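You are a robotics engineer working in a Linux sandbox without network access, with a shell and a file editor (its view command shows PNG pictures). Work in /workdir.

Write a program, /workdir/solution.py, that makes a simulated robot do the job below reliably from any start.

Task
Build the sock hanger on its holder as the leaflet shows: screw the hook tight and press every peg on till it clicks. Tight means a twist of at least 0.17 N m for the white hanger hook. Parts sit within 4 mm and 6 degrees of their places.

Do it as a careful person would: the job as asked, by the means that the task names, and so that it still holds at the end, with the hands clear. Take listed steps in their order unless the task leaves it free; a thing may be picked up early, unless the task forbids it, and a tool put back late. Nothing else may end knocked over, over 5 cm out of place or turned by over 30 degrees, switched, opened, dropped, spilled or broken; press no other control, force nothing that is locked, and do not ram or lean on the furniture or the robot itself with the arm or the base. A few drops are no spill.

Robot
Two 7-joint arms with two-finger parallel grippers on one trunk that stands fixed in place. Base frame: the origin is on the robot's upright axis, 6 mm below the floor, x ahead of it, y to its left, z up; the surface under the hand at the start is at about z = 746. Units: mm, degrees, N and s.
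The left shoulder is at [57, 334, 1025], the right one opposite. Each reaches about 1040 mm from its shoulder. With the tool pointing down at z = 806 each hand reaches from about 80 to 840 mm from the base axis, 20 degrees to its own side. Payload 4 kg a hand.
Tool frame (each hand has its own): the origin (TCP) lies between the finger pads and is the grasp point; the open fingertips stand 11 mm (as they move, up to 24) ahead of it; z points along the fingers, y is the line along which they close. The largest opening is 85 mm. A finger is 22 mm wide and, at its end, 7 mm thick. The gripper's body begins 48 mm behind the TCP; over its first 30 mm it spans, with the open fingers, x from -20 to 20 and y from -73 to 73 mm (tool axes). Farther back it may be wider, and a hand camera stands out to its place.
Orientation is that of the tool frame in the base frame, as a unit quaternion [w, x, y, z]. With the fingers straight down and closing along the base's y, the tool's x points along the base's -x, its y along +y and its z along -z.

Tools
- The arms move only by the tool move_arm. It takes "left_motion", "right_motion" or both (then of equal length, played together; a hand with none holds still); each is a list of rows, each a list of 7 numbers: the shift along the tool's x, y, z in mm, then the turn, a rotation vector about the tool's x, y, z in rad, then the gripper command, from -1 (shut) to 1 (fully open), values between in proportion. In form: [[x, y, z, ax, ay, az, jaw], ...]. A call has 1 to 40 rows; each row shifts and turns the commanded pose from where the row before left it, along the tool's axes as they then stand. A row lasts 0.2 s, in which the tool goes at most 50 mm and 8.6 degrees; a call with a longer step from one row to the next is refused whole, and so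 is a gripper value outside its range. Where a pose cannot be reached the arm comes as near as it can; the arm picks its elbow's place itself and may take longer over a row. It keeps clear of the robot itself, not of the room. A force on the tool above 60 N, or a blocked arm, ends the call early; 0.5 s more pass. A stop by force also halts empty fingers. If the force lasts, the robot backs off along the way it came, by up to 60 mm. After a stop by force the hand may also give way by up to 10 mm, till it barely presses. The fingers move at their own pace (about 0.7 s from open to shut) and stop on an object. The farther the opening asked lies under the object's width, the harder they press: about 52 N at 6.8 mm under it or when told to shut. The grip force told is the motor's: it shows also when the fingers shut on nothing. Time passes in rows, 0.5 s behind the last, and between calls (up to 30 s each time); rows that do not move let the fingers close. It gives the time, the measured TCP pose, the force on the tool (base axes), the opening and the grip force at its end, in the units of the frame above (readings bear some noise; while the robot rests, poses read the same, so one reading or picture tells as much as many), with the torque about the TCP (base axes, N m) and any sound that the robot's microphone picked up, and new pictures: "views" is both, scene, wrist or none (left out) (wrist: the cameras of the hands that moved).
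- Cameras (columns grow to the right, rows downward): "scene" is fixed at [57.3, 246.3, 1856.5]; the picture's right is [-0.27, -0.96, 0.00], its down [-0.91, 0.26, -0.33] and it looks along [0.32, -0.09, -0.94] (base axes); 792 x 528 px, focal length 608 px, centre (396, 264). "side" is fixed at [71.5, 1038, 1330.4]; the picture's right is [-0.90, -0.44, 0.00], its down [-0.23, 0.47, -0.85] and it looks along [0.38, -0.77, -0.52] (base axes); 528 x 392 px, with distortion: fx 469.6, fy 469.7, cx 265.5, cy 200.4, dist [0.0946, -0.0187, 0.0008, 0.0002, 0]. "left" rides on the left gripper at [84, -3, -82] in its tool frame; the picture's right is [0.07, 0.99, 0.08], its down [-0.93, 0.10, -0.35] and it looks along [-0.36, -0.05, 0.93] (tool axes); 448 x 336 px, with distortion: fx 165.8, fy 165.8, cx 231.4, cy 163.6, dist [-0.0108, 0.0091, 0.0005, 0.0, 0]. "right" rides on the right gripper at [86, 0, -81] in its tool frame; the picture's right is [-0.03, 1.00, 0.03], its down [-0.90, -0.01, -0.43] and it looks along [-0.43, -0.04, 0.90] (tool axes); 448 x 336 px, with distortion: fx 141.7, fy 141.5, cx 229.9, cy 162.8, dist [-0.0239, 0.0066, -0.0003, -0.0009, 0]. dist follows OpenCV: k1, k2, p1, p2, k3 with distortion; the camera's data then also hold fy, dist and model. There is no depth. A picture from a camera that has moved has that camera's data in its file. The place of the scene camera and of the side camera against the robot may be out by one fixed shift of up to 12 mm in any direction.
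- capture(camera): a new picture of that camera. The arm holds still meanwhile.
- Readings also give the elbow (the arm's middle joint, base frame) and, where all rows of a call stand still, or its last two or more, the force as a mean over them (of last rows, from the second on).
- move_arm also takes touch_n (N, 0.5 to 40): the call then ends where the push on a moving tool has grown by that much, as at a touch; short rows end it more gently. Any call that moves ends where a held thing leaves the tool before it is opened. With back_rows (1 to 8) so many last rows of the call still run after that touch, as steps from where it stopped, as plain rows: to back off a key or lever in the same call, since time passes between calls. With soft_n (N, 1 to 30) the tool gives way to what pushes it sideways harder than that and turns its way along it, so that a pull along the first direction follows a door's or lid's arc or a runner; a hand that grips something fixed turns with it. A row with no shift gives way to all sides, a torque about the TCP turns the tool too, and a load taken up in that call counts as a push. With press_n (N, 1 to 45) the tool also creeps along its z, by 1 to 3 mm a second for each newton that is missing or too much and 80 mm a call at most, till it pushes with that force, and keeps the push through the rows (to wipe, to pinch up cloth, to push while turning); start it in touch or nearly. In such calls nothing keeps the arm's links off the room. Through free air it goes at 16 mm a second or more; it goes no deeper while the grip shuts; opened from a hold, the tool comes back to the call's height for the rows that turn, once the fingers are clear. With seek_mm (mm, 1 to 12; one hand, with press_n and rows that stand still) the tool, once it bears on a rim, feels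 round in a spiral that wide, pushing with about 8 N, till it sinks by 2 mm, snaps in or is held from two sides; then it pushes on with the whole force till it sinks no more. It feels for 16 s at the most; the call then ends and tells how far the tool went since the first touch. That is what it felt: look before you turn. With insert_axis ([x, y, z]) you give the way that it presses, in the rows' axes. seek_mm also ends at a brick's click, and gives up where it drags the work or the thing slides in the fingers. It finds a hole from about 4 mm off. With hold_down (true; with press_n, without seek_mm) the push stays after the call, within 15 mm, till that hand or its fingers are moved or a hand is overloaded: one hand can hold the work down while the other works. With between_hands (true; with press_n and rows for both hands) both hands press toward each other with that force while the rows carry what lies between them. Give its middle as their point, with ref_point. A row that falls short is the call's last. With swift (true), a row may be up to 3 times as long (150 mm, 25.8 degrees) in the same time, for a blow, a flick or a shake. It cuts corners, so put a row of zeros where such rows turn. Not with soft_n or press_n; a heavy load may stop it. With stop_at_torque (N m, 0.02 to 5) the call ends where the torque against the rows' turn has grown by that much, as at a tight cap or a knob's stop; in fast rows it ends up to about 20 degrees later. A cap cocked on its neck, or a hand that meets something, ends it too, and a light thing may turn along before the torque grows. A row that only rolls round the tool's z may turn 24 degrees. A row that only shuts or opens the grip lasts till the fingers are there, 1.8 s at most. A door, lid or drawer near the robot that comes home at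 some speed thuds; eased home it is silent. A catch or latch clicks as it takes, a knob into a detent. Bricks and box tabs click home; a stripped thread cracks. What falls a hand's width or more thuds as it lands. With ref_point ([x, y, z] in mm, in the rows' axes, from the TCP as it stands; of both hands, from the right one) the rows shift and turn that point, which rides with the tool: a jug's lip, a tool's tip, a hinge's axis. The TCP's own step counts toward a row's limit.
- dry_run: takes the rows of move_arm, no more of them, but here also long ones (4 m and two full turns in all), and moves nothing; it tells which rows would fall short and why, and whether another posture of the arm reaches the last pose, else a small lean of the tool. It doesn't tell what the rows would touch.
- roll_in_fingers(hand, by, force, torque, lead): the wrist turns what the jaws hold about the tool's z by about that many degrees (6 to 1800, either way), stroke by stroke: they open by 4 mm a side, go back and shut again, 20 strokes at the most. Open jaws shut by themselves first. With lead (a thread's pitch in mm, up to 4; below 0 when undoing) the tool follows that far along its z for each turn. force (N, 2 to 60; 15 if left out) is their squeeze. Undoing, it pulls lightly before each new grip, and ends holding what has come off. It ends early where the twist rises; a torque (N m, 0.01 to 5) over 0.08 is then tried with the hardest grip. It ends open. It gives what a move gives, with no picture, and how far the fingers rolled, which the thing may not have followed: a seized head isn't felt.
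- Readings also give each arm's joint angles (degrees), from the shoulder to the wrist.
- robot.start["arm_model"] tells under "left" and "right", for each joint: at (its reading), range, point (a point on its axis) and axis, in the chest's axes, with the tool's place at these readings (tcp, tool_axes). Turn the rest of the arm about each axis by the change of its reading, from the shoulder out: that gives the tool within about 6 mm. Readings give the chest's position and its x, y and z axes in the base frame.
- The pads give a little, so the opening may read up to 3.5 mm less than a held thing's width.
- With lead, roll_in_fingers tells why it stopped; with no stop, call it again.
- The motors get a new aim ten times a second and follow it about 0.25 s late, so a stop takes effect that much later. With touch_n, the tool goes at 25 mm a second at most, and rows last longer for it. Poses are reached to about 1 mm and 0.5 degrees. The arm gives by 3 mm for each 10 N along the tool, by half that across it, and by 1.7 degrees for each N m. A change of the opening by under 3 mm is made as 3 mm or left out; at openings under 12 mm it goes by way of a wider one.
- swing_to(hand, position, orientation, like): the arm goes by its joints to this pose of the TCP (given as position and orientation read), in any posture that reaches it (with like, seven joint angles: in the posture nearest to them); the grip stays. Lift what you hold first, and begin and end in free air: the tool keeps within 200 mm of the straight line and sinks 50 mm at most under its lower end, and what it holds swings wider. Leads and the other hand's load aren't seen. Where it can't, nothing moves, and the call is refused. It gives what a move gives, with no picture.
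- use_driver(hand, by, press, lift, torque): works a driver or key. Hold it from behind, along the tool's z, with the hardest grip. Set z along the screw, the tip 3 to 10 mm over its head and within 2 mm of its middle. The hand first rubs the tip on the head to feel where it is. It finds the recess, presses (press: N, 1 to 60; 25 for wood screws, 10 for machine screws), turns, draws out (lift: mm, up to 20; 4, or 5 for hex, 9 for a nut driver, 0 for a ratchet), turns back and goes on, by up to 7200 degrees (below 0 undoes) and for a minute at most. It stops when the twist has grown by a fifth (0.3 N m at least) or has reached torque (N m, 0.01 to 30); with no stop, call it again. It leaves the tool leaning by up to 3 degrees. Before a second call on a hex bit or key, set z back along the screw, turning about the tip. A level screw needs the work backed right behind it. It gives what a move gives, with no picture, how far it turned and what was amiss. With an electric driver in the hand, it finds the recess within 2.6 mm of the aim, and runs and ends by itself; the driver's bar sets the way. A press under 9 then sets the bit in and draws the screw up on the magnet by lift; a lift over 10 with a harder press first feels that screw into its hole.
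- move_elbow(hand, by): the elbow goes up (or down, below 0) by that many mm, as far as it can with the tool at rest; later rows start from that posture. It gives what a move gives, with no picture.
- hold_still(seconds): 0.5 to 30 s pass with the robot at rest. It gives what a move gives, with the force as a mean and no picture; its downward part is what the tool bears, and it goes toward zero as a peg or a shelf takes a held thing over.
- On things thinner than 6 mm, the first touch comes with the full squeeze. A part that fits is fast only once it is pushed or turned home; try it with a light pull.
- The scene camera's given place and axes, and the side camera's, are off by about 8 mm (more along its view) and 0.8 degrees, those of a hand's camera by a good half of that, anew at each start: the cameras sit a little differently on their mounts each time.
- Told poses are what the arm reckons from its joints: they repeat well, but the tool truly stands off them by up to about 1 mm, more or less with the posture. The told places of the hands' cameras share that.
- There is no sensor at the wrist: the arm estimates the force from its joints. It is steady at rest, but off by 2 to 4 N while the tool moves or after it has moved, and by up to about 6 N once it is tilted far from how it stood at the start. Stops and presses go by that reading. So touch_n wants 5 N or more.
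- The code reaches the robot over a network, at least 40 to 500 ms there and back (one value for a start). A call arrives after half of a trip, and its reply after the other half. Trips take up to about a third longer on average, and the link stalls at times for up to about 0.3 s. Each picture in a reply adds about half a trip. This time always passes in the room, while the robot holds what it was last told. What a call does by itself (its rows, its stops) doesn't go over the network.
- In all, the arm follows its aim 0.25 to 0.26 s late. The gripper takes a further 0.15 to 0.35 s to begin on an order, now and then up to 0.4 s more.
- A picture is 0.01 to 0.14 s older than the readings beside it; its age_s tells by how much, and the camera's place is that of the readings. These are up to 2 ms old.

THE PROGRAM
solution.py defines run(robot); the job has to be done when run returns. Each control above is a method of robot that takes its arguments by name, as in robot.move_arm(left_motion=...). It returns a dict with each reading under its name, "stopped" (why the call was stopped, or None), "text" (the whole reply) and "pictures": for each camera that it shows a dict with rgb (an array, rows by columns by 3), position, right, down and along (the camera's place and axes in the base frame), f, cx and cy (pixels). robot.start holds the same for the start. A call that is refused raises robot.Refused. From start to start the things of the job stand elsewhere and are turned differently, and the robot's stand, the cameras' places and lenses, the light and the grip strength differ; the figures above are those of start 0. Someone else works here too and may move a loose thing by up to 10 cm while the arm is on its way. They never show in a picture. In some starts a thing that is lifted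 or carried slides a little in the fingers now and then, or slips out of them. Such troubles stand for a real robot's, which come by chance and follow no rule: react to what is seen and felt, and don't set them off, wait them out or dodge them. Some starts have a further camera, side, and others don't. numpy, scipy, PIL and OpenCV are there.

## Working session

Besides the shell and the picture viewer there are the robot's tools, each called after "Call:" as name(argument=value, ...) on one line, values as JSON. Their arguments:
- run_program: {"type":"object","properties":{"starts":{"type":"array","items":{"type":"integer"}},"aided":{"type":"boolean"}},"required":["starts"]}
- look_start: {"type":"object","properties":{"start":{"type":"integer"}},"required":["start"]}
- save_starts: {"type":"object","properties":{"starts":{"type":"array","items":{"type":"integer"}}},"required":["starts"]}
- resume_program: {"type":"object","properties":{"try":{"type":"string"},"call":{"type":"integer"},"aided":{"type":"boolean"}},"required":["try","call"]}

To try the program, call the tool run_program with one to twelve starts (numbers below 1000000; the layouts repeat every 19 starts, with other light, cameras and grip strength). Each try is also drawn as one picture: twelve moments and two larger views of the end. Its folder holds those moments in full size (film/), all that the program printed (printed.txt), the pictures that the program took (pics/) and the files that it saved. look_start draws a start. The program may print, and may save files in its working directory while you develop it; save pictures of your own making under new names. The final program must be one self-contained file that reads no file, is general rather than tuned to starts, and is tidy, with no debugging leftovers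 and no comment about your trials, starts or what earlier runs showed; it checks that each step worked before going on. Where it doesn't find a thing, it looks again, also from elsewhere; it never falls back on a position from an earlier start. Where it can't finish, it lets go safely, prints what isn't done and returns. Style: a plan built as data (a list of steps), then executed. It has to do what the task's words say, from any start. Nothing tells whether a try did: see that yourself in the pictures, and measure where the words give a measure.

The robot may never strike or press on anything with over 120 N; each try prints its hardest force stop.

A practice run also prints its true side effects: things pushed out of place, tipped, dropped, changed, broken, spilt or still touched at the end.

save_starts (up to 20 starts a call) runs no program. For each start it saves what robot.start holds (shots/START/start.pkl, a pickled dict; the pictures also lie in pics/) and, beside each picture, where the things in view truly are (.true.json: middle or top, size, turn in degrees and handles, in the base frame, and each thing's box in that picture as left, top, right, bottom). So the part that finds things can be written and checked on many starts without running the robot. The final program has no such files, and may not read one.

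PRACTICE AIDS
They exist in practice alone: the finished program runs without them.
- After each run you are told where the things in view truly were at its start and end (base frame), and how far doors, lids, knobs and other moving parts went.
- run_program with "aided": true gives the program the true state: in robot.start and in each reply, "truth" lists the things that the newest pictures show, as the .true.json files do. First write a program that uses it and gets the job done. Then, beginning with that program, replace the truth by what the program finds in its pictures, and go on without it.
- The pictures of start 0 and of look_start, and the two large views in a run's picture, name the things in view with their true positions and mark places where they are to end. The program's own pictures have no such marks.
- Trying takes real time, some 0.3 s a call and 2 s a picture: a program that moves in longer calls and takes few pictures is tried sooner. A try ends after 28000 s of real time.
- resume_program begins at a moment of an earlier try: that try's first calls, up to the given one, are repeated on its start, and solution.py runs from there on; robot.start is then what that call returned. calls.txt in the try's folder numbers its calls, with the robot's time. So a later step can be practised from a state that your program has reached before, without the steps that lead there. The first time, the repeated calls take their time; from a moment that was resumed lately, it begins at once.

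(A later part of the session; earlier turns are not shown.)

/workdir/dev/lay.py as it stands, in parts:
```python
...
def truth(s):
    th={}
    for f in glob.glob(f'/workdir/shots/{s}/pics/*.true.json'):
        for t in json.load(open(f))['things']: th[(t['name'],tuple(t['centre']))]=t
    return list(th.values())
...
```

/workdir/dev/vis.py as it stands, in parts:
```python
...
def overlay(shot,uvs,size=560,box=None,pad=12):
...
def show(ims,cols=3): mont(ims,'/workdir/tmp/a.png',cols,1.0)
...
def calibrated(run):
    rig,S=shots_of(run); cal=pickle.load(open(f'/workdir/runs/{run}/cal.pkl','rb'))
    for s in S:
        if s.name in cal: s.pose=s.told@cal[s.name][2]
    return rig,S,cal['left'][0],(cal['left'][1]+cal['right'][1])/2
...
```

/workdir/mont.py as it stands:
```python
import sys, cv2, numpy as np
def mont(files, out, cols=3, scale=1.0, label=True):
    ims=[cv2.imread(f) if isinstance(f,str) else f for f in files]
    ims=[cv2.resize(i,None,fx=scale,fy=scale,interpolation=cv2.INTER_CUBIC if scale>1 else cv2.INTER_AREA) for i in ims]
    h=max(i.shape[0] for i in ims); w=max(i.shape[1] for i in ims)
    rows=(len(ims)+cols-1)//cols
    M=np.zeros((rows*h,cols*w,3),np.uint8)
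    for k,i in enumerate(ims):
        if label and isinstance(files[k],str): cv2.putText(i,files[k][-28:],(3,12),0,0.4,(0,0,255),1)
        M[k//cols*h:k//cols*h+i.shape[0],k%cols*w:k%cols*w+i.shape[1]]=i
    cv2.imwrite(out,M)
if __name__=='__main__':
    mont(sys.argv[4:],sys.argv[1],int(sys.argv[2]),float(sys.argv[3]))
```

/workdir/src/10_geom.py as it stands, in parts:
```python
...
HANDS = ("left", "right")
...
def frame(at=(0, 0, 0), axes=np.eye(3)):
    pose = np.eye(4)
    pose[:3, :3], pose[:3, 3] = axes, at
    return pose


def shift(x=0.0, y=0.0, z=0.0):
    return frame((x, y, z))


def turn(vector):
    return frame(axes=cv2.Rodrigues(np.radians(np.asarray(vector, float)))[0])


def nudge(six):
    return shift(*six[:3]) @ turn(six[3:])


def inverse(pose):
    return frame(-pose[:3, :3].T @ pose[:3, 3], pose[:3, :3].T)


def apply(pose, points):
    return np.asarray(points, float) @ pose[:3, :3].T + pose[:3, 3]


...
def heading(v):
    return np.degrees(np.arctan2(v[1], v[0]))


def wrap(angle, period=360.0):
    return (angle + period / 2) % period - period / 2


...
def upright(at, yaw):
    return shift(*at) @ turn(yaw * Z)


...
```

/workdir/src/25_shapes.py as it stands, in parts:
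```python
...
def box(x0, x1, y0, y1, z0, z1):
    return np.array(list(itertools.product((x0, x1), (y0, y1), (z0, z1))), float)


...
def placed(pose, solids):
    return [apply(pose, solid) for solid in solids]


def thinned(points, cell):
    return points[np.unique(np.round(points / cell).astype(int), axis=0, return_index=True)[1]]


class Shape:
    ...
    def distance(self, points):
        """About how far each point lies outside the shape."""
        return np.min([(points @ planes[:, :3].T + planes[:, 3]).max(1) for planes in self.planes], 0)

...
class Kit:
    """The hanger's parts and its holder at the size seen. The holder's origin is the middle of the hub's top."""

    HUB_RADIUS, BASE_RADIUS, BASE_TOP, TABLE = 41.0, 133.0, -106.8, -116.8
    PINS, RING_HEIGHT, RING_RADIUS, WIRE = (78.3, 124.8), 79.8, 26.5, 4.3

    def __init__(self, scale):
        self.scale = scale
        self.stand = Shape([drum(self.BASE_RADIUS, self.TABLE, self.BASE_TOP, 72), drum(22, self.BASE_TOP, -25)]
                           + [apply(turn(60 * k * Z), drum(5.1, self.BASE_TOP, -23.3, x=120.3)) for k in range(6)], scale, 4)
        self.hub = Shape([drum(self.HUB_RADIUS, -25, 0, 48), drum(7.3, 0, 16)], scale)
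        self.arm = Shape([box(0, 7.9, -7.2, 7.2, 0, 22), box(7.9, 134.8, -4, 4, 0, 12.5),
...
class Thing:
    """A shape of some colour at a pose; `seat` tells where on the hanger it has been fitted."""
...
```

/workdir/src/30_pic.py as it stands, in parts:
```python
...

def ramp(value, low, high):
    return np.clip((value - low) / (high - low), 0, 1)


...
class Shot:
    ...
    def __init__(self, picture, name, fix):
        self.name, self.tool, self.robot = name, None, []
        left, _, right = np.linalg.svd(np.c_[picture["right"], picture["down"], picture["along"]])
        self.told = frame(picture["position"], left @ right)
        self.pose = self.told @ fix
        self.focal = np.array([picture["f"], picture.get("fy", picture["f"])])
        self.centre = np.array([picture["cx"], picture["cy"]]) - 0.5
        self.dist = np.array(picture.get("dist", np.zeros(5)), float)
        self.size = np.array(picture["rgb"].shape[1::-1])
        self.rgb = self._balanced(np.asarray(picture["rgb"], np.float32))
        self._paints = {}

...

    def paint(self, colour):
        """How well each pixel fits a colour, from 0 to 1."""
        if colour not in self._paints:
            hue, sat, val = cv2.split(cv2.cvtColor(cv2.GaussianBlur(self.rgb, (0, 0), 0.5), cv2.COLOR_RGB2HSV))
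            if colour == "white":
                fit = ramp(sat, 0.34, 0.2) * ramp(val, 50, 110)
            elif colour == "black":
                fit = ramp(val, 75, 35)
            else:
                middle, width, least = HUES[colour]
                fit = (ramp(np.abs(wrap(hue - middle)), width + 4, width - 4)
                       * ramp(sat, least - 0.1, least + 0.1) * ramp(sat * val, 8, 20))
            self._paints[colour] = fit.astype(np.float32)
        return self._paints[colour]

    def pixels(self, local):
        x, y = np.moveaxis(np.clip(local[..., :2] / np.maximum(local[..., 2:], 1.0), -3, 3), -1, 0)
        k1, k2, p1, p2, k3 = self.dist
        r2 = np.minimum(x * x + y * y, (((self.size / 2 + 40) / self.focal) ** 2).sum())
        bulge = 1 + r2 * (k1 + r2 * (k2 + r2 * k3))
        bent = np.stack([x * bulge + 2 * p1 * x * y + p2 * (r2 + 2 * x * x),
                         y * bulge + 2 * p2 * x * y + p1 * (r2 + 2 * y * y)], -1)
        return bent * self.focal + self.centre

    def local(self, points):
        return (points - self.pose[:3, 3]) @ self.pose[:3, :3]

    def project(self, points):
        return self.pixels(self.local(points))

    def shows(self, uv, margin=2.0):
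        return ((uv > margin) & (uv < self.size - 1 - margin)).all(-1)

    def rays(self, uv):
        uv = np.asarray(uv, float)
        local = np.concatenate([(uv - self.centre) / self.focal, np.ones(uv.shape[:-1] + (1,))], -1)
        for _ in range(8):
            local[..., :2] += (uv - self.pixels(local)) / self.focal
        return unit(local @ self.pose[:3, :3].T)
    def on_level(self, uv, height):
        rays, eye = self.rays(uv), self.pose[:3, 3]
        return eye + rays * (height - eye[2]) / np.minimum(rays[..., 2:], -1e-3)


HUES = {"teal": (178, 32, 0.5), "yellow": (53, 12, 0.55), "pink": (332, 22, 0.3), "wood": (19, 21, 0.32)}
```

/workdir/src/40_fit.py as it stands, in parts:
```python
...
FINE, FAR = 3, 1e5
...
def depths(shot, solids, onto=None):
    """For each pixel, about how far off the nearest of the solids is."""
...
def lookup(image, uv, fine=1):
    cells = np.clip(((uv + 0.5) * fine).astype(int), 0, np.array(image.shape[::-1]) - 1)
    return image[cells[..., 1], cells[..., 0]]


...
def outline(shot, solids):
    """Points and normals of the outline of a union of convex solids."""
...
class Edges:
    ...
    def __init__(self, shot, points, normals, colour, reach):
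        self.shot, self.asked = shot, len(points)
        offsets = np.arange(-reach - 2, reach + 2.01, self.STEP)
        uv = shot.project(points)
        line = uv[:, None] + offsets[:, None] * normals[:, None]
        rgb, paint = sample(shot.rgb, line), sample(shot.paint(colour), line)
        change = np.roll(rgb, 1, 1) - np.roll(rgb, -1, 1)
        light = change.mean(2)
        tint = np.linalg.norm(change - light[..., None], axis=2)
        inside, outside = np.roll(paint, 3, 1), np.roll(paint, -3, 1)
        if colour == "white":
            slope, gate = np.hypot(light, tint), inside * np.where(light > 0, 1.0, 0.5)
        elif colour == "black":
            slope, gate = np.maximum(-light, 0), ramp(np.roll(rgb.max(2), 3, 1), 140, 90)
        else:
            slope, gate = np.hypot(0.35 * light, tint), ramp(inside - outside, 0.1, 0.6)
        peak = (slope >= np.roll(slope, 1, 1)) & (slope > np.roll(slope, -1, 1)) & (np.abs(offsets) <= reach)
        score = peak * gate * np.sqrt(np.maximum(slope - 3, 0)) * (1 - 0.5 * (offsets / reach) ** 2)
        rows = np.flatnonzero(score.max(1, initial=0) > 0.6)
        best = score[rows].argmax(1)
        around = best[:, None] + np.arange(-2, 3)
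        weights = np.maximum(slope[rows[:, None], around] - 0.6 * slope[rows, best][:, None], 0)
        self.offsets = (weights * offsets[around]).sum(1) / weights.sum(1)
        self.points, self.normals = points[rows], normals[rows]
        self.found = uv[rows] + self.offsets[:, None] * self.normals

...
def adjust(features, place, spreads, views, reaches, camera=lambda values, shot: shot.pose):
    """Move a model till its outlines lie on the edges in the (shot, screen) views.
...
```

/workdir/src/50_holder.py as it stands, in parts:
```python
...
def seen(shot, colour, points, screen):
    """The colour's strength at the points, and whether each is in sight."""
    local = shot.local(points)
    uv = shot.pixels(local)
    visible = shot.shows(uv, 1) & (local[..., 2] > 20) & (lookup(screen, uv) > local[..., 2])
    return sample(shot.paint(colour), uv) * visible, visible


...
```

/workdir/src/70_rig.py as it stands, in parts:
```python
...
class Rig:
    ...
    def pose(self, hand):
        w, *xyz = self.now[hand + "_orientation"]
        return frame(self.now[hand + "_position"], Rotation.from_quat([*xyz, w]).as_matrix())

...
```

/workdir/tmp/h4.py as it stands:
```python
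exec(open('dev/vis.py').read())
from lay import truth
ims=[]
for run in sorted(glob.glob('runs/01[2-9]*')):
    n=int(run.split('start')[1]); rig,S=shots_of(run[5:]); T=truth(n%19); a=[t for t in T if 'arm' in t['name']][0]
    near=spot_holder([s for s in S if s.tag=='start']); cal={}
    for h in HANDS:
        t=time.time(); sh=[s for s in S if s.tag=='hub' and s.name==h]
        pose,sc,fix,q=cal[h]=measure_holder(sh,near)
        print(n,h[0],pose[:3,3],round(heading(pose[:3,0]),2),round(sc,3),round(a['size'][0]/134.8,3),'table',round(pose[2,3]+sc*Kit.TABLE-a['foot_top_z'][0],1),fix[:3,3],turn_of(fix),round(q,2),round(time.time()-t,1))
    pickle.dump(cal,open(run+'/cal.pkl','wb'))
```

Call:
run_program(starts=[2,5,9,11,12,15])

```text
start 2: the program ran to its end; ended at 100 s after 44 calls; force stops 0; side effects: none; picture: runs/014_start2/film.png
truly, at the start (base frame, mm): teal hanger arm middle [346.0, 400.0, 749.0], turned 84.0 degrees; teal hanger arm middle [406.0, 327.0, 749.0], turned -94.0 degrees; teal hanger arm middle [372.0, 187.0, 749.0], turned 177.0 degrees; teal hanger arm middle [276.0, -18.0, 749.0], turned -100.0 degrees; teal hanger arm middle [523.0, 203.0, 749.0], turned -25.0 degrees; teal hanger arm middle [573.0, 314.0, 749.0], turned -33.0 degrees; white hanger hook middle [544.0, 406.0, 769.0], turned -12.0 degrees; yellow sock peg middle [305.0, -215.0, 785.0], turned -98.0 degrees; yellow sock peg middle [432.0, -135.0, 785.0], turned -60.0 degrees; yellow sock peg middle [481.0, -223.0, 785.0], turned -60.0 degrees; yellow sock peg middle [351.0, -270.0, 785.0], turned -96.0 degrees; yellow sock peg middle [476.0, -110.0, 785.0], turned -60.0 degrees; yellow sock peg middle [300.0, -266.0, 785.0], turned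 -96.0 degrees; pink sock peg middle [295.0, -316.0, 785.0], turned -97.0 degrees; pink sock peg middle [356.0, -220.0, 785.0], turned -97.0 degrees; pink sock peg middle [525.0, -199.0, 785.0], turned -61.0 degrees
truly, at the end (base frame, mm): teal hanger arm middle [346.0, 400.0, 749.0], turned 84.0 degrees; teal hanger arm middle [406.0, 327.0, 749.0], turned -94.0 degrees; teal hanger arm middle [372.0, 187.0, 749.0], turned 177.0 degrees; teal hanger arm middle [276.0, -18.0, 749.0], turned -100.0 degrees; teal hanger arm middle [523.0, 203.0, 749.0], turned -25.0 degrees; teal hanger arm middle [573.0, 314.0, 749.0], turned -33.0 degrees; white hanger hook middle [544.0, 406.0, 769.0], turned -12.0 degrees; yellow sock peg middle [305.0, -215.0, 785.0], turned -98.0 degrees; yellow sock peg middle [432.0, -135.0, 785.0], turned -60.0 degrees; yellow sock peg middle [481.0, -223.0, 785.0], turned -60.0 degrees; yellow sock peg middle [351.0, -270.0, 785.0], turned -96.0 degrees; yellow sock peg middle [476.0, -110.0, 785.0], turned -60.0 degrees; yellow sock peg middle [300.0, -266.0, 785.0], turned -96.0 degrees; pink sock peg middle [295.0, -316.0, 785.0], turned -97.0 degrees; pink sock peg middle [356.0, -220.0, 785.0], turned -97.0 degrees; pink sock peg middle [525.0, -199.0, 785.0], turned -61.0 degrees

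start 5: the program ran to its end; ended at 90 s after 44 calls; force stops 0; side effects: none; picture: runs/014_start5/film.png
truly, at the start (base frame, mm): teal hanger arm middle [352.0, 130.0, 747.0], turned -12.0 degrees; teal hanger arm middle [421.0, 81.0, 747.0], turned 6.0 degrees; teal hanger arm middle [429.0, 249.0, 747.0], turned 79.0 degrees; teal hanger arm middle [365.0, 246.0, 747.0], turned 76.0 degrees; teal hanger arm middle [527.0, 98.0, 747.0], turned 60.0 degrees; teal hanger arm middle [469.0, 222.0, 747.0], turned -92.0 degrees; white hanger hook middle [535.0, 288.0, 768.0], turned -56.0 degrees; yellow sock peg middle [456.0, -374.0, 783.0], turned -87.0 degrees; yellow sock peg middle [341.0, -340.0, 783.0], turned -96.0 degrees; yellow sock peg middle [454.0, -324.0, 783.0], turned -87.0 degrees; yellow sock peg middle [336.0, -390.0, 783.0], turned -96.0 degrees; yellow sock peg middle [409.0, -427.0, 783.0], turned -87.0 degrees; yellow sock peg middle [331.0, -440.0, 783.0], turned -96.0 degrees; pink sock peg middle [403.0, -327.0, 783.0], turned -87.0 degrees; pink sock peg middle [286.0, -385.0, 783.0], turned -96.0 degrees; pink sock peg middle [406.0, -377.0, 783.0], turned -87.0 degrees
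truly, at the end (base frame, mm): teal hanger arm middle [352.0, 130.0, 747.0], turned -12.0 degrees; teal hanger arm middle [421.0, 81.0, 747.0], turned 6.0 degrees; teal hanger arm middle [429.0, 249.0, 747.0], turned 79.0 degrees; teal hanger arm middle [365.0, 246.0, 747.0], turned 76.0 degrees; teal hanger arm middle [527.0, 98.0, 747.0], turned 60.0 degrees; teal hanger arm middle [469.0, 222.0, 747.0], turned -92.0 degrees; white hanger hook middle [535.0, 288.0, 768.0], turned -56.0 degrees; yellow sock peg middle [456.0, -374.0, 783.0], turned -87.0 degrees; yellow sock peg middle [341.0, -340.0, 783.0], turned -96.0 degrees; yellow sock peg middle [454.0, -324.0, 783.0], turned -87.0 degrees; yellow sock peg middle [336.0, -390.0, 783.0], turned -96.0 degrees; yellow sock peg middle [409.0, -427.0, 783.0], turned -87.0 degrees; yellow sock peg middle [331.0, -440.0, 783.0], turned -96.0 degrees; pink sock peg middle [403.0, -327.0, 783.0], turned -87.0 degrees; pink sock peg middle [286.0, -385.0, 783.0], turned -96.0 degrees; pink sock peg middle [406.0, -377.0, 783.0], turned -87.0 degrees

start 9: the program ran to its end; ended at 101 s after 45 calls; force stops 0; side effects: none; picture: runs/014_start9/film.png
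truly, at the start (base frame, mm): teal hanger arm middle [387.0, 174.0, 746.0], turned -9.0 degrees; teal hanger arm middle [408.0, 397.0, 746.0], turned 152.0 degrees; teal hanger arm middle [249.0, 352.0, 746.0], turned 103.0 degrees; teal hanger arm middle [286.0, 98.0, 746.0], turned 175.0 degrees; teal hanger arm middle [559.0, -44.0, 746.0], turned -93.0 degrees; teal hanger arm middle [551.0, 134.0, 746.0], turned -115.0 degrees; white hanger hook middle [362.0, 270.0, 768.0], turned -14.0 degrees; pink sock peg middle [562.0, -231.0, 784.0], turned -128.0 degrees; pink sock peg middle [360.0, -373.0, 784.0], turned -58.0 degrees; pink sock peg middle [302.0, -283.0, 784.0], turned -58.0 degrees; pink sock peg middle [331.0, -328.0, 784.0], turned -58.0 degrees; pink sock peg middle [286.0, -357.0, 784.0], turned -58.0 degrees; pink sock peg middle [314.0, -402.0, 784.0], turned -58.0 degrees; yellow sock peg middle [257.0, -311.0, 784.0], turned -58.0 degrees; yellow sock peg middle [530.0, -273.0, 784.0], turned -128.0 degrees; yellow sock peg middle [497.0, -316.0, 784.0], turned -128.0 degrees
truly, at the end (base frame, mm): teal hanger arm middle [387.0, 174.0, 746.0], turned -9.0 degrees; teal hanger arm middle [408.0, 397.0, 746.0], turned 152.0 degrees; teal hanger arm middle [249.0, 352.0, 746.0], turned 103.0 degrees; teal hanger arm middle [286.0, 98.0, 746.0], turned 175.0 degrees; teal hanger arm middle [559.0, -44.0, 746.0], turned -93.0 degrees; teal hanger arm middle [551.0, 134.0, 746.0], turned -115.0 degrees; white hanger hook middle [362.0, 270.0, 768.0], turned -14.0 degrees; pink sock peg middle [562.0, -231.0, 784.0], turned -128.0 degrees; pink sock peg middle [360.0, -373.0, 784.0], turned -58.0 degrees; pink sock peg middle [302.0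, -283.0, 784.0], turned -58.0 degrees; pink sock peg middle [331.0, -328.0, 784.0], turned -58.0 degrees; pink sock peg middle [286.0, -357.0, 784.0], turned -58.0 degrees; pink sock peg middle [314.0, -402.0, 784.0], turned -58.0 degrees; yellow sock peg middle [257.0, -311.0, 784.0], turned -58.0 degrees; yellow sock peg middle [530.0, -273.0, 784.0], turned -128.0 degrees; yellow sock peg middle [497.0, -316.0, 784.0], turned -128.0 degrees

start 11: the program ran to its end; ended at 116 s after 46 calls; force stops 0; side effects: none; picture: runs/014_start11/film.png
truly, at the start (base frame, mm): teal hanger arm middle [412.0, 274.0, 750.0], turned -60.0 degrees; teal hanger arm middle [440.0, 455.0, 750.0], turned 45.0 degrees; teal hanger arm middle [501.0, 349.0, 750.0], turned -12.0 degrees; teal hanger arm middle [639.0, 268.0, 750.0], turned -104.0 degrees; teal hanger arm middle [746.0, 415.0, 750.0], turned -60.0 degrees; teal hanger arm middle [560.0, 248.0, 750.0], turned -70.0 degrees; white hanger hook middle [537.0, 423.0, 794.0], turned -52.0 degrees; pink sock peg middle [366.0, -123.0, 787.0], turned -102.0 degrees; pink sock peg middle [394.0, -238.0, 787.0], turned -103.0 degrees; pink sock peg middle [495.0, -308.0, 787.0], turned -122.0 degrees; pink sock peg middle [417.0, -135.0, 787.0], turned -103.0 degrees; pink sock peg middle [451.0, -279.0, 787.0], turned -122.0 degrees; pink sock peg middle [523.0, -263.0, 787.0], turned -122.0 degrees; yellow sock peg middle [507.0, -191.0, 787.0], turned -123.0 degrees; yellow sock peg middle [479.0, -235.0, 787.0], turned -123.0 degrees; yellow sock peg middle [354.0, -175.0, 787.0], turned -103.0 degrees
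truly, at the end (base frame, mm): teal hanger arm middle [412.0, 274.0, 750.0], turned -60.0 degrees; teal hanger arm middle [440.0, 455.0, 750.0], turned 45.0 degrees; teal hanger arm middle [501.0, 349.0, 750.0], turned -12.0 degrees; teal hanger arm middle [639.0, 268.0, 750.0], turned -104.0 degrees; teal hanger arm middle [746.0, 415.0, 750.0], turned -60.0 degrees; teal hanger arm middle [560.0, 248.0, 750.0], turned -70.0 degrees; white hanger hook middle [537.0, 423.0, 794.0], turned -52.0 degrees; pink sock peg middle [366.0, -123.0, 787.0], turned -102.0 degrees; pink sock peg middle [394.0, -238.0, 787.0], turned -103.0 degrees; pink sock peg middle [495.0, -308.0, 787.0], turned -122.0 degrees; pink sock peg middle [417.0, -135.0, 787.0], turned -103.0 degrees; pink sock peg middle [451.0, -279.0, 787.0], turned -122.0 degrees; pink sock peg middle [523.0, -263.0, 787.0], turned -122.0 degrees; yellow sock peg middle [507.0, -191.0, 787.0], turned -123.0 degrees; yellow sock peg middle [479.0, -235.0, 787.0], turned -123.0 degrees; yellow sock peg middle [354.0, -175.0, 787.0], turned -103.0 degrees

start 12: the program ran to its end; ended at 112 s after 44 calls; force stops 0; side effects: none; picture: runs/014_start12/film.png
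truly, at the start (base frame, mm): teal hanger arm middle [377.0, 243.0, 740.0], turned -9.0 degrees; teal hanger arm middle [389.0, 303.0, 740.0], turned -12.0 degrees; teal hanger arm middle [347.0, 382.0, 740.0], turned 16.0 degrees; teal hanger arm middle [590.0, 260.0, 740.0], turned -166.0 degrees; teal hanger arm middle [591.0, 323.0, 740.0], turned -1.0 degrees; teal hanger arm middle [605.0, 181.0, 740.0], turned -19.0 degrees; white hanger hook middle [615.0, -150.0, 760.0], turned -111.0 degrees; pink sock peg middle [458.0, 522.0, 774.0], turned 139.0 degrees; pink sock peg middle [472.0, -254.0, 774.0], turned -62.0 degrees; pink sock peg middle [449.0, -212.0, 774.0], turned -63.0 degrees; pink sock peg middle [407.0, -235.0, 774.0], turned -63.0 degrees; pink sock peg middle [416.0, 621.0, 774.0], turned 139.0 degrees; pink sock peg middle [421.0, 553.0, 774.0], turned 139.0 degrees; yellow sock peg middle [452.0, 590.0, 774.0], turned 141.0 degrees; yellow sock peg middle [426.0, -170.0, 774.0], turned -62.0 degrees; yellow sock peg middle [384.0, 585.0, 774.0], turned 141.0 degrees
truly, at the end (base frame, mm): teal hanger arm middle [377.0, 243.0, 740.0], turned -9.0 degrees; teal hanger arm middle [389.0, 303.0, 740.0], turned -12.0 degrees; teal hanger arm middle [347.0, 382.0, 740.0], turned 16.0 degrees; teal hanger arm middle [590.0, 260.0, 740.0], turned -166.0 degrees; teal hanger arm middle [591.0, 323.0, 740.0], turned -1.0 degrees; teal hanger arm middle [605.0, 181.0, 740.0], turned -19.0 degrees; white hanger hook middle [615.0, -150.0, 760.0], turned -111.0 degrees; pink sock peg middle [458.0, 522.0, 774.0], turned 139.0 degrees; pink sock peg middle [472.0, -254.0, 774.0], turned -62.0 degrees; pink sock peg middle [449.0, -212.0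, 774.0], turned -63.0 degrees; pink sock peg middle [407.0, -235.0, 774.0], turned -63.0 degrees; pink sock peg middle [416.0, 621.0, 774.0], turned 139.0 degrees; pink sock peg middle [421.0, 553.0, 774.0], turned 139.0 degrees; yellow sock peg middle [452.0, 590.0, 774.0], turned 141.0 degrees; yellow sock peg middle [426.0, -170.0, 774.0], turned -62.0 degrees; yellow sock peg middle [384.0, 585.0, 774.0], turned 141.0 degrees

start 15: the program ran to its end; ended at 118 s after 45 calls; force stops 0; side effects: none; picture: runs/014_start15/film.png
truly, at the start (base frame, mm): teal hanger arm middle [381.0, 126.0, 757.0], turned -146.0 degrees; teal hanger arm middle [345.0, 223.0, 757.0], turned 163.0 degrees; teal hanger arm middle [308.0, 399.0, 757.0], turned 142.0 degrees; teal hanger arm middle [539.0, 174.0, 757.0], turned 5.0 degrees; teal hanger arm middle [254.0, -44.0, 757.0], turned -74.0 degrees; teal hanger arm middle [501.0, 255.0, 757.0], turned -40.0 degrees; white hanger hook middle [527.0, -219.0, 779.0], turned -96.0 degrees; yellow sock peg middle [274.0, -229.0, 795.0], turned -63.0 degrees; yellow sock peg middle [491.0, 475.0, 795.0], turned -110.0 degrees; yellow sock peg middle [298.0, -277.0, 795.0], turned -63.0 degrees; yellow sock peg middle [322.0, -205.0, 795.0], turned -63.0 degrees; yellow sock peg middle [505.0, 355.0, 795.0], turned -110.0 degrees; yellow sock peg middle [370.0, -301.0, 795.0], turned -62.0 degrees; pink sock peg middle [346.0, -253.0, 795.0], turned -63.0 degrees; pink sock peg middle [542.0, 456.0, 795.0], turned -110.0 degrees; pink sock peg middle [473.0, 424.0, 795.0], turned -110.0 degrees
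truly, at the end (base frame, mm): teal hanger arm middle [381.0, 126.0, 757.0], turned -146.0 degrees; teal hanger arm middle [345.0, 223.0, 757.0], turned 163.0 degrees; teal hanger arm middle [308.0, 399.0, 757.0], turned 142.0 degrees; teal hanger arm middle [539.0, 174.0, 757.0], turned 5.0 degrees; teal hanger arm middle [254.0, -44.0, 757.0], turned -74.0 degrees; teal hanger arm middle [501.0, 255.0, 757.0], turned -40.0 degrees; white hanger hook middle [527.0, -219.0, 779.0], turned -96.0 degrees; yellow sock peg middle [274.0, -229.0, 795.0], turned -63.0 degrees; yellow sock peg middle [491.0, 475.0, 795.0], turned -110.0 degrees; yellow sock peg middle [298.0, -277.0, 795.0], turned -63.0 degrees; yellow sock peg middle [322.0, -205.0, 795.0], turned -63.0 degrees; yellow sock peg middle [505.0, 355.0, 795.0], turned -110.0 degrees; yellow sock peg middle [370.0, -301.0, 795.0], turned -62.0 degrees; pink sock peg middle [346.0, -253.0, 795.0], turned -63.0 degrees; pink sock peg middle [542.0, 456.0, 795.0], turned -110.0 degrees; pink sock peg middle [473.0, 424.0, 795.0], turned -110.0 degrees
```

```bash
cd /workdir; python tmp/h4.py
```

```text
0 l [454.26 158.47 863.04] 28.23 0.997 1.001 table 0.6 [0.24 5.35 7.54] [ 0.57 -0.06  0.12] 0.98 1.1
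0 r [454.93 159.69 862.06] 28.19 1.002 1.001 table -0.9 [ 1.48  1.93 -1.17] [-0.13 -0.25 -0.14] 0.97 0.9
13 l [ 643.53 -101.17  855.7 ] 36.29 0.924 0.927 table 0.7 [-0.83  0.16 -2.64] [0.12 0.01 0.2 ] 0.99 1.0
13 r [ 642.22 -100.93  855.28] 36.62 0.925 0.927 table 0.2 [-4.86 -1.71  1.38] [-0.02  0.13 -0.18] 0.98 0.9
1 l [614.24  -7.06 862.76] 30.42 0.961 0.964 table 0.6 [ 0.07 -0.74  3.09] [-0.36 -0.34  0.02] 0.99 1.0
1 r [614.24  -7.76 862.87] 30.57 0.959 0.964 table 0.9 [ 0.76 -0.09 -0.26] [ 0.54 -0.27 -0.55] 0.98 0.9
11 l [531.89  60.51 854.96] 23.92 0.989 0.994 table 1.5 [0.37 0.03 4.26] [ 0.26 -0.5   0.25] 0.97 0.9
11 r [532.75  60.68 854.64] 24.2 0.993 0.994 table 0.7 [5.73 1.08 1.34] [-0.12  0.31 -0.42] 0.97 0.9
12 l [481.21  67.3  836.23] 35.83 0.905 0.905 table 0.5 [1.81 3.82 6.67] [0.55 0.24 0.23] 0.98 0.9
12 r [481.65  67.04 836.57] 35.87 0.906 0.905 table 0.8 [-1.01  0.41  7.33] [-0.34  0.03  0.52] 0.96 0.8
15 l [417.57 -24.33 864.66] 27.24 1.008 1.016 table 0.9 [-4.45 -1.3   0.95] [ 0.22  0.03 -0.19] 0.98 1.0
15 r [417.43 -24.45 864.99] 27.29 1.01 1.016 table 1.0 [-0.54 -1.19  6.27] [ 0.25 -0.03  0.01] 0.96 0.9
2 l [432.25  39.58 849.42] 26.06 0.951 0.957 table 0.4 [ 1.57  1.12 -0.03] [ 0.03 -0.08  0.06] 0.97 1.2
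2 r [432.37  39.05 850.25] 26.05 0.949 0.957 table 1.4 [ 1.93 -0.13 -8.02] [0.58 0.19 0.13] 0.95 0.9
5 l [427.3  -78.62 847.69] 24.84 0.946 0.95 table 0.1 [ -2.    -0.33 -14.8 ] [-0.22  0.31 -0.26] 0.98 1.0
5 r [427.44 -79.13 848.08] 24.99 0.945 0.95 table 0.7 [-4.97  1.47 -9.6 ] [ 0.38  0.14 -0.68] 0.98 1.4
9 l [406.13 -49.   853.99] 29.98 1.001 1.001 table 2.1 [ 2.36 -1.88  4.34] [ 0.07 -0.18 -0.13] 0.98 1.0
9 r [405.3  -48.02 853.46] 30.23 0.999 1.001 table 1.8 [2.95 6.35 3.24] [ 0.29  0.72 -0.32] 0.97 0.9
```

```bash
cd /workdir && sed -i 's/133.0, -106.8, -116.8/133.0, -106.8, -117.7/' src/25_shapes.py && cat >> dev/vis.py <<'EOF'
RUNS=[r.split('/')[-2] for r in sorted(glob.glob('/workdir/runs/*/cal.pkl'))]
def best_shots(S,p,n):
    ok=[s for s in S if s.name in HANDS and s.shows(s.project(p),15) and lookup(depths(s,s.robot),s.project(p))==FAR]
    return sorted(ok,key=lambda s:np.linalg.norm(s.local(p)))[:n]
def around(s,p,r,size,uvs=()):
    u=s.project(p); w=r*s.focal[0]/s.local(p)[2]; return overlay(s,list(uvs),size=size,box=[u-w,u+w],pad=0)
EOF
cat > tmp/h8.py <<'EOF'
exec(open('dev/vis.py').read())
from lay import truth
rows=[]
for run in RUNS:
    rig,S,hub,sc=calibrated(run); T=truth(int(run.split('start')[1])%19)
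    p=np.array([t['centre'] for t in T if 'hook' in t['name']][0]); q=np.array([t['centre'] for t in T if 'yellow' in t['name']][0])
    rows.append([around(s,p,85,200) for s in (best_shots(S,p,3)*2)[:3]]+[around(s,q,70,200) for s in best_shots(S,q,2)])
show([r[i] for i in range(5) for r in rows],9)
EOF
python tmp/h8.py
```

```text
(no output)
```

View /workdir/tmp/a.png

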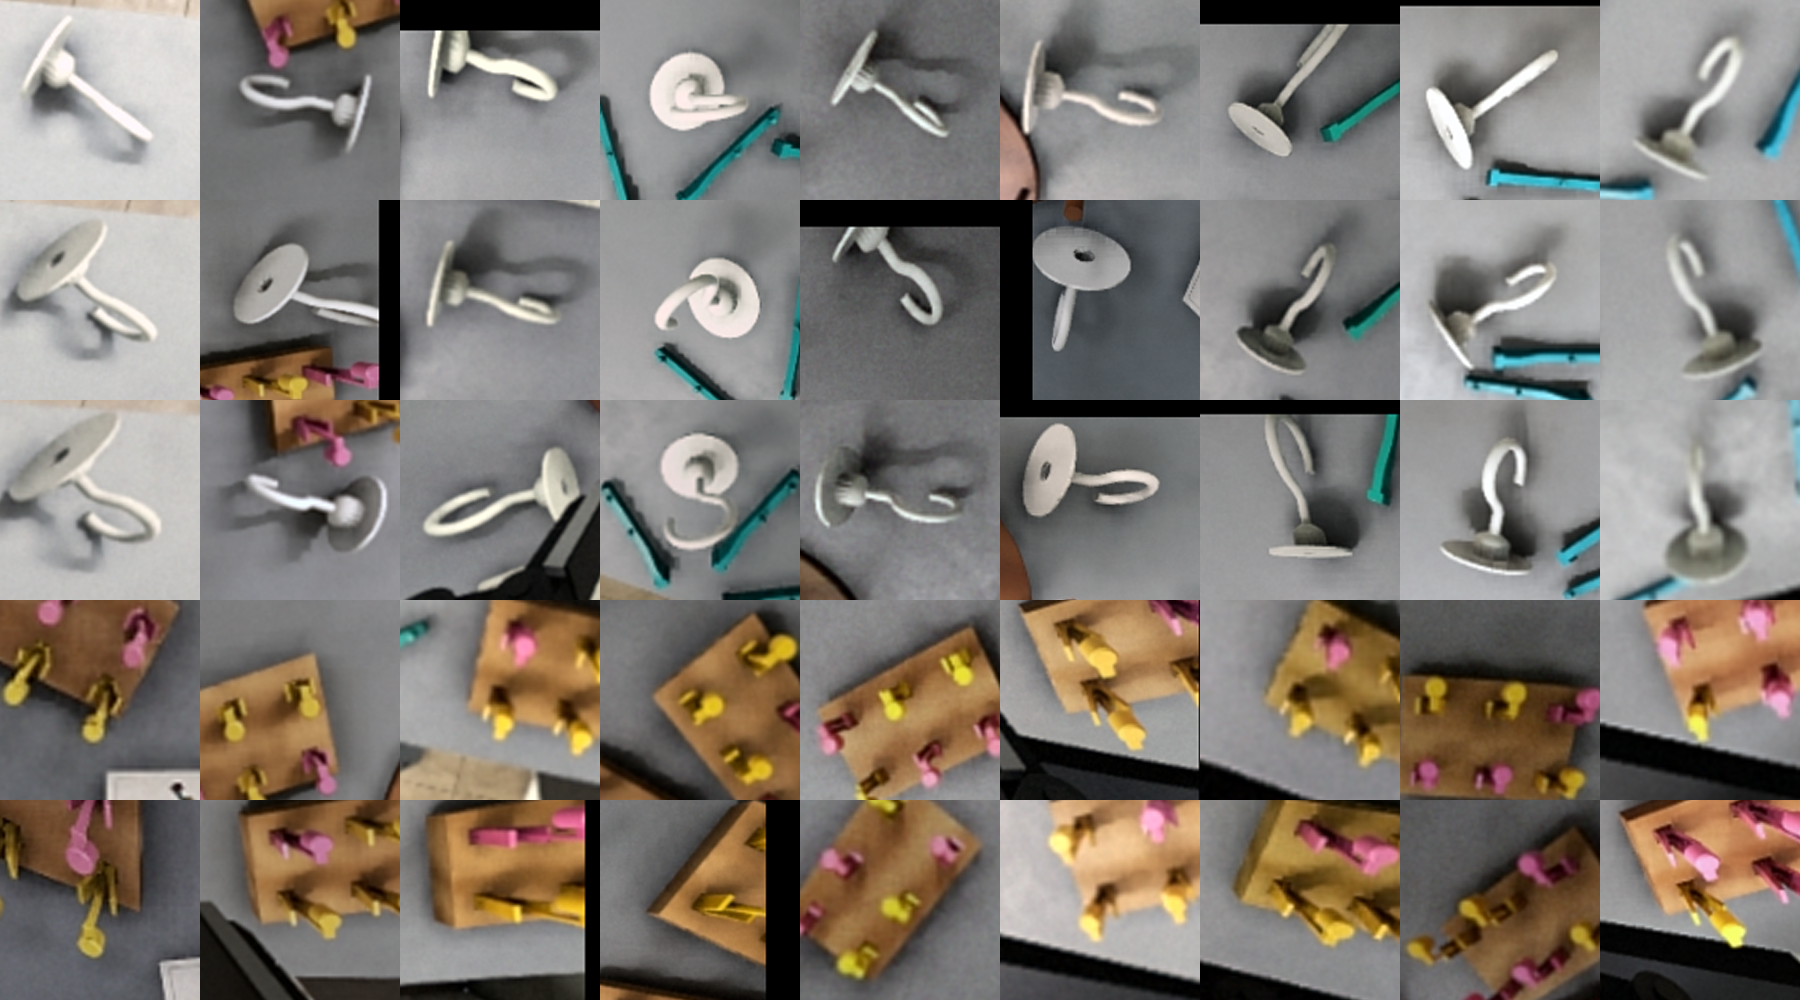

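```bash
cd /workdir && python - <<'EOF'
p='src/30_pic.py'; s=open(p).read()
s=s.replace(s[s.index("    def paint("):s.index("    def pixels(")],'''    def paint(self, colour):
        """How well each pixel fits a colour, from 0 to 1."""
        if colour not in self._paints:
            self._paints[colour] = self._paint(colour).astype(np.float32)
        return self._paints[colour]

    def _paint(self, colour):
        rgb = cv2.GaussianBlur(self.rgb, (0, 0), 0.5)
        hue, sat, val = cv2.split(cv2.cvtColor(rgb, cv2.COLOR_RGB2HSV))
        if colour == "black":
            return ramp(val, 75, 35)
        if colour == "white":
            return ramp(sat, 0.34, 0.2) * ramp(val, 40, 90)
        if colour == "plastic":
            light, warm = (self._over_table(image) for image in (np.log(val + 20), (rgb @ [0.5, 0.5, -1]) / (val + 60)))
            return self.paint("white") * np.maximum(ramp(light, 0.06, 0.2), ramp(warm, 0.012, 0.04))
        middle, width, least = HUES[colour]
        fit = ramp(np.abs(wrap(hue - middle)), width + 4, width - 4) * ramp(sat, least - 0.1, least + 0.1) * ramp(sat * val, 8, 20)
        return fit * self._over_wood((rgb[..., 1] - rgb[..., 2]) / (rgb[..., 0] + 40)) if colour == "yellow" else fit

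    def _over_table(self, image):
        """By how much the image exceeds the grey ground round each pixel."""
        grey = self.paint("white")[4::8, 4::8] > 0.5
        nearest = ndimage.distance_transform_edt(~grey, return_distances=False, return_indices=True)
        ground = ndimage.median_filter(cv2.blur(image, (3, 3))[4::8, 4::8][tuple(nearest)], 15)
        return image - cv2.resize(ground, tuple(self.size))

    def _over_wood(self, yellowness):
        """How clearly each pixel is yellower than the wood that lies behind it."""
        level = np.full(yellowness.shape, 0.2)
        for solid in self.woods:
            patch = depths(self, [solid]) < FAR
            wooden = patch & (self.paint("warm") > 0.5)
            if wooden.sum() > 50:
                level[ndimage.binary_dilation(patch, iterations=3)] = max(np.percentile(yellowness[wooden], 55), 0.2)
        return ramp(yellowness - level, 0.02, 0.09)

''')
s=s.replace('''        self.name, self.tool, self.robot = name, None, []
''','''        self.name, self.tool, self.robot, self.woods = name, None, [], []
''')
s=s[:s.index("HUES =")]
s=s.replace('''def ramp(''','''HUES = {"teal": (182, 32, 0.42), "yellow": (50, 19, 0.42), "pink": (338, 24, 0.28), "wood": (22, 24, 0.32),
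        "warm": (10, 55, 0.28)}


def ramp(''')
open(p,'w').write(s)
p='src/40_fit.py'; s=open(p).read()
s=s.replace('''        if colour == "white":
            slope, gate = np.hypot(light, tint), inside * np.where(light > 0, 1.0, 0.5)
''','''        if colour == "white":
            slope, gate = np.hypot(light, tint), inside * np.where(light > 0, 1.0, 0.5)
        elif colour == "plastic":
            slope, gate = np.hypot(light, 2 * tint), ramp(inside - outside, -0.4, 0.6)
''')
open(p,'w').write(s)
EOF
cat > src/60_find.py <<'EOF'
# ---------------------------------------------------------------- finding and measuring things

def guesses(shape, colour, rest, views, points):
    """Poses, best first, of a shape resting as given at which the colour is seen at the given points of it."""
    offsets = apply(rest, points)
    seeds = [np.empty((0, 3))]
    for shot, screen in views:
        rows, columns = np.nonzero((shot.paint(colour) > 0.5) & (screen == FAR))
        spots = shot.on_level(np.c_[columns, rows], offsets[0, 2])
        seeds.append(spots[np.linalg.norm(spots - shot.pose[:3, 3], axis=1) < 4 * shot.focal[0]])
    cell = np.clip(-shape.distance(points[:1])[0] * 0.6, 2.5, 6)
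    seeds = thinned(np.vstack(seeds), cell)
    if len(seeds):
        strength, count = np.sum([seen(shot, colour, seeds, screen) for shot, screen in views], 0)
        seeds = seeds[strength > 0.5 * count + 0.1 * min(len(views), 6)]
    turns = np.array([turn(yaw * Z)[:3, :3] for yaw in range(0, 360, 5)])
    seed, way = (index.ravel() for index in np.indices((len(seeds), len(turns))))
    missing = np.zeros(len(seed))
    for number, offset in enumerate(offsets - offsets[0]):
        if not len(seed):
            return []
        strength, count = np.sum([seen(shot, colour, seeds[seed] + (turns @ offset)[way], screen) for shot, screen in views], 0)
        missing += 1 - (strength + 0.1) / (count + 0.2)
        keep = np.flatnonzero(missing < 0.6 + 0.4 * number)
        keep = keep[np.argsort(missing[keep])[:40000]]
        seed, way, missing = seed[keep], way[keep], missing[keep]
    found = []
    middles = seeds[seed] + (turns @ (apply(rest, shape.middle) - offsets[0]))[way]
    while len(seed) and len(found) < 30:
        found.append((1 - missing[0] / len(offsets), frame(seeds[seed[0]], turns[way[0]]) @ shift(*-offsets[0]) @ rest))
        keep = (np.linalg.norm(middles - middles[0], axis=1) > 0.4 * shape.radius) | (np.abs(wrap(5 * (way - way[0]))) > 40)
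        seed, way, missing, middles = seed[keep], way[keep], missing[keep], middles[keep]
    return found


def closest(views, thing, count):
    """The views that show most of a thing."""
    def worth(view):
        shot, screen = view
        sharpness = shot.focal[0] / np.linalg.norm(shot.local(thing.middle))
        return seen(shot, thing.colour, apply(thing.pose, thing.shape.core), screen)[1].mean() ** 2 * sharpness

    return [view for view in sorted(views, key=worth, reverse=True)[:count] if worth(view) > 0.01]


def refine(thing, views, spreads, reaches, pivot=None):
    """A thing's pose fitted to the views, turning about the pivot's axes, and the share of its outline that fits."""
    if not views:
        return thing.pose, 0.0
    pivot = shift(*thing.middle) if pivot is None else pivot

    def place(values):
        return pivot @ nudge(values) @ inverse(pivot) @ thing.pose

    values, share = adjust(lambda shot, pose: [(*outline(shot, placed(pose, thing.shape.solids)), thing.colour)],
                           place, spreads, views, reaches)
    return place(values), share


def filled(thing, views):
    """The share of a thing's visible silhouette that has its colour."""
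    paints = [shot.paint(thing.colour)[depths(shot, thing.solids) < np.minimum(screen + 8, FAR)] for shot, screen in views]
    return sum(paint.sum() for paint in paints) / max(sum(paint.size for paint in paints), 30)


EOF
cat > tmp/h9.py <<'EOF'
exec(open('dev/vis.py').read())
from lay import truth
# rack geometry from true peg places
ims=[]
for run in RUNS:
    rig,S,hub,sc=calibrated(run); T=truth(int(run.split('start')[1])%19); kit=Kit(sc); table=hub[2,3]+sc*Kit.TABLE
    rack=Shape([box(-80,80,-54,54,0,24)],sc,5)
    H=[s for s in S if s.name in HANDS]
    views=[(s,depths(s,s.robot+placed(hub,kit.stand.solids+kit.hub.solids))) for s in H]
    views=[(s,np.where(d<FAR,0,FAR)) for s,d in views]
    t=time.time(); pts=sc*np.array([(0,0,12)]+[(x,y,20) for x,y in [(72,47),(-72,-47),(72,-47),(-72,47),(0,47),(0,-47),(72,0),(-72,0),(30,0),(-30,0),(36,47),(-36,47),(36,-47),(-36,-47)]])
    G=guesses(rack,'warm',shift(z=table),views,pts); print(run,round(time.time()-t,1),[(round(a,2),*np.round(p[:2,3]).astype(int).tolist()) for a,p in G[:7]])
    P=[upright(t['centre'],t['yaw'])@shift(0,-6.75*sc,0) for t in T if 'peg' in t['name']]; done=[]
    for a,p in G:
        near=[q for q in P if np.linalg.norm((q-p)[:2,3])<68*sc]
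        if len(near)<2 or any(np.linalg.norm((d-p)[:2,3])<100 for d in done): continue
        done.append(p); th=Thing('rack',rack,'warm',p); V=closest(views,th,5)
        V=[(s,depths(s,[x for q in P for x in placed(q@shift(0,12.3*sc,44.5*sc),kit.peg.solids)],d)) for s,d in V]
        place=lambda v:p@upright([*v[:2],0],v[2])@np.diag([*(1+v[3:6]),1])
        v,q=adjust(lambda s,pose:[(*outline(s,placed(pose,rack.solids)),'warm')],place,[5,5,4,.1,.1,.3],V,[6,4,3,2,2])
        p=place(np.r_[v[:3],0,0,0])
        if (inverse(p)@near[0])[0,0]<0: p=p@turn(180*Z)
        print('   ',round(q,2),(1+v[3:])*[80,54,24],[np.round(np.r_[(inverse(p)@n)[:2,3]/sc,heading((inverse(p)@n)[:3,0])]).astype(int).tolist() for n in near])
EOF
python tmp/h9.py 2>&1 | sed 's/np.float64//g'
```

```text
012_start0 0.8 [((0.89), 597, -129), ((0.89), 597, -129), ((0.87), 360, -111), ((0.87), 360, -111), ((0.8), 618, -140), ((0.8), 618, -140), ((0.75), 636, -147)]
    0.83 [72.76 47.06 23.43] [[-54, 25, 0], [-1, 25, 0], [-54, -28, 0], [0, -28, 0]]
    0.91 [72.18 47.03 24.68] [[-53, 26, 0], [0, -27, 0], [53, 25, 0], [-53, -27, 0], [0, 26, 0]]
012_start13 0.8 [((0.89), 569, -344), ((0.89), 569, -344), ((0.79), 483, 345), ((0.79), 483, 345), ((0.77), 502, 388), ((0.77), 502, 388), ((0.76), 575, -381)]
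    0.65 [72.79 47.07 24.52] [[54, 27, 2], [-52, 28, 2], [55, -26, 2], [-52, -26, 0]]
    0.77 [73.91 47.37 20.85] [[0, -27, -3], [0, 26, 0], [53, -27, -2]]
013_start1 1.0 [((0.88), 503, -320), ((0.88), 503, -320), ((0.86), 768, 299), ((0.86), 768, 299), ((0.76), 783, 311), ((0.76), 783, 311), ((0.7), 810, 293)]
    0.69 [72.87 46.22 23.77] [[53, 26, -1], [-54, 27, -1], [-54, -27, 0], [-1, -27, 0]]
    0.87 [73.38 47.31 23.19] [[-54, -28, 1], [52, 26, 1], [0, -27, 1], [53, -28, 1], [-54, 26, 2]]
014_start11 1.3 [((0.92), 496, -247), ((0.92), 496, -247), ((0.88), 412, -206), ((0.88), 412, -206), ((0.88), 461, -217), ((0.88), 461, -217), ((0.85), 399, -207)]
    0.78 [73.27 47.26 23.92] [[53, 26, 0], [52, -27, 0], [-1, 26, 0], [-54, -27, -1], [-1, -27, -1]]
    0.11 [81.91 50.03 23.61] [[25, -19, -29], [-48, -40, -29]]
014_start12 0.8 [((0.85), 429, -234), ((0.85), 429, -234), ((0.78), 436, 568), ((0.78), 436, 568), ((0.77), 447, 592), ((0.77), 447, 592), ((0.73), 414, -201)]
    0.74 [73.29 46.61 22.9 ] [[51, 27, 0], [-2, 27, -1], [-1, -26, -1]]
    0.88 [73.86 47.19 22.33] [[-53, 26, 0], [53, -27, 0], [0, 27, 0], [1, -27, 2], [55, 26, 2]]
014_start15 0.8 [((0.83), 317, -271), ((0.83), 317, -271), ((0.75), 495, 413), ((0.75), 495, 413), ((0.68), 293, -296), ((0.68), 293, -296), ((0.67), -213, 185)]
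    0.84 [73.68 47.06 21.93] [[-53, -27, 0], [0, -27, 0], [-53, 26, 0], [53, 26, 1], [0, 26, 0]]
    0.92 [73.81 47.1  22.36] [[-53, -27, 0], [54, 26, 0], [-53, 27, 0], [0, -27, 0]]
014_start2 0.8 [((0.9), 322, -266), ((0.9), 322, -266), ((0.88), 472, -169), ((0.88), 472, -169), ((0.75), 456, -135), ((0.74), 483, -152), ((0.74), 483, -152)]
    0.76 [72.83 46.53 23.87] [[-53, -27, -3], [1, 27, -1], [2, -27, -1], [54, -27, -2], [-52, 27, -2]]
    0.78 [73.11 46.8  22.48] [[-53, -27, 1], [53, -27, 1], [-53, 26, 1], [54, 26, 0]]
014_start5 1.1 [((0.97), 383, -367), ((0.97), 383, -367), ((0.95), 339, -381), ((0.95), 339, -381), ((0.93), 388, -374), ((0.93), 388, -374), ((0.91), 345, -368)]
    0.34 [87.06 56.29 23.32] [[52, -28, 80], [61, 24, 80], [-13, 70, 89], [-14, -36, 89], [-13, 17, 89]]
014_start9 0.9 [((0.93), 545, -285), ((0.93), 545, -285), ((0.82), 298, -338), ((0.82), 298, -338), ((0.77), 569, -297), ((0.77), 569, -297), ((0.74), 322, -374)]
    0.86 [73.82 47.27 21.73] [[-53, -26, 0], [0, -25, 0], [54, -25, 0]]
    0.88 [73.39 47.05 22.56] [[-52, 26, -1], [1, 26, -1], [1, -27, -1], [-53, -27, -1]]
```

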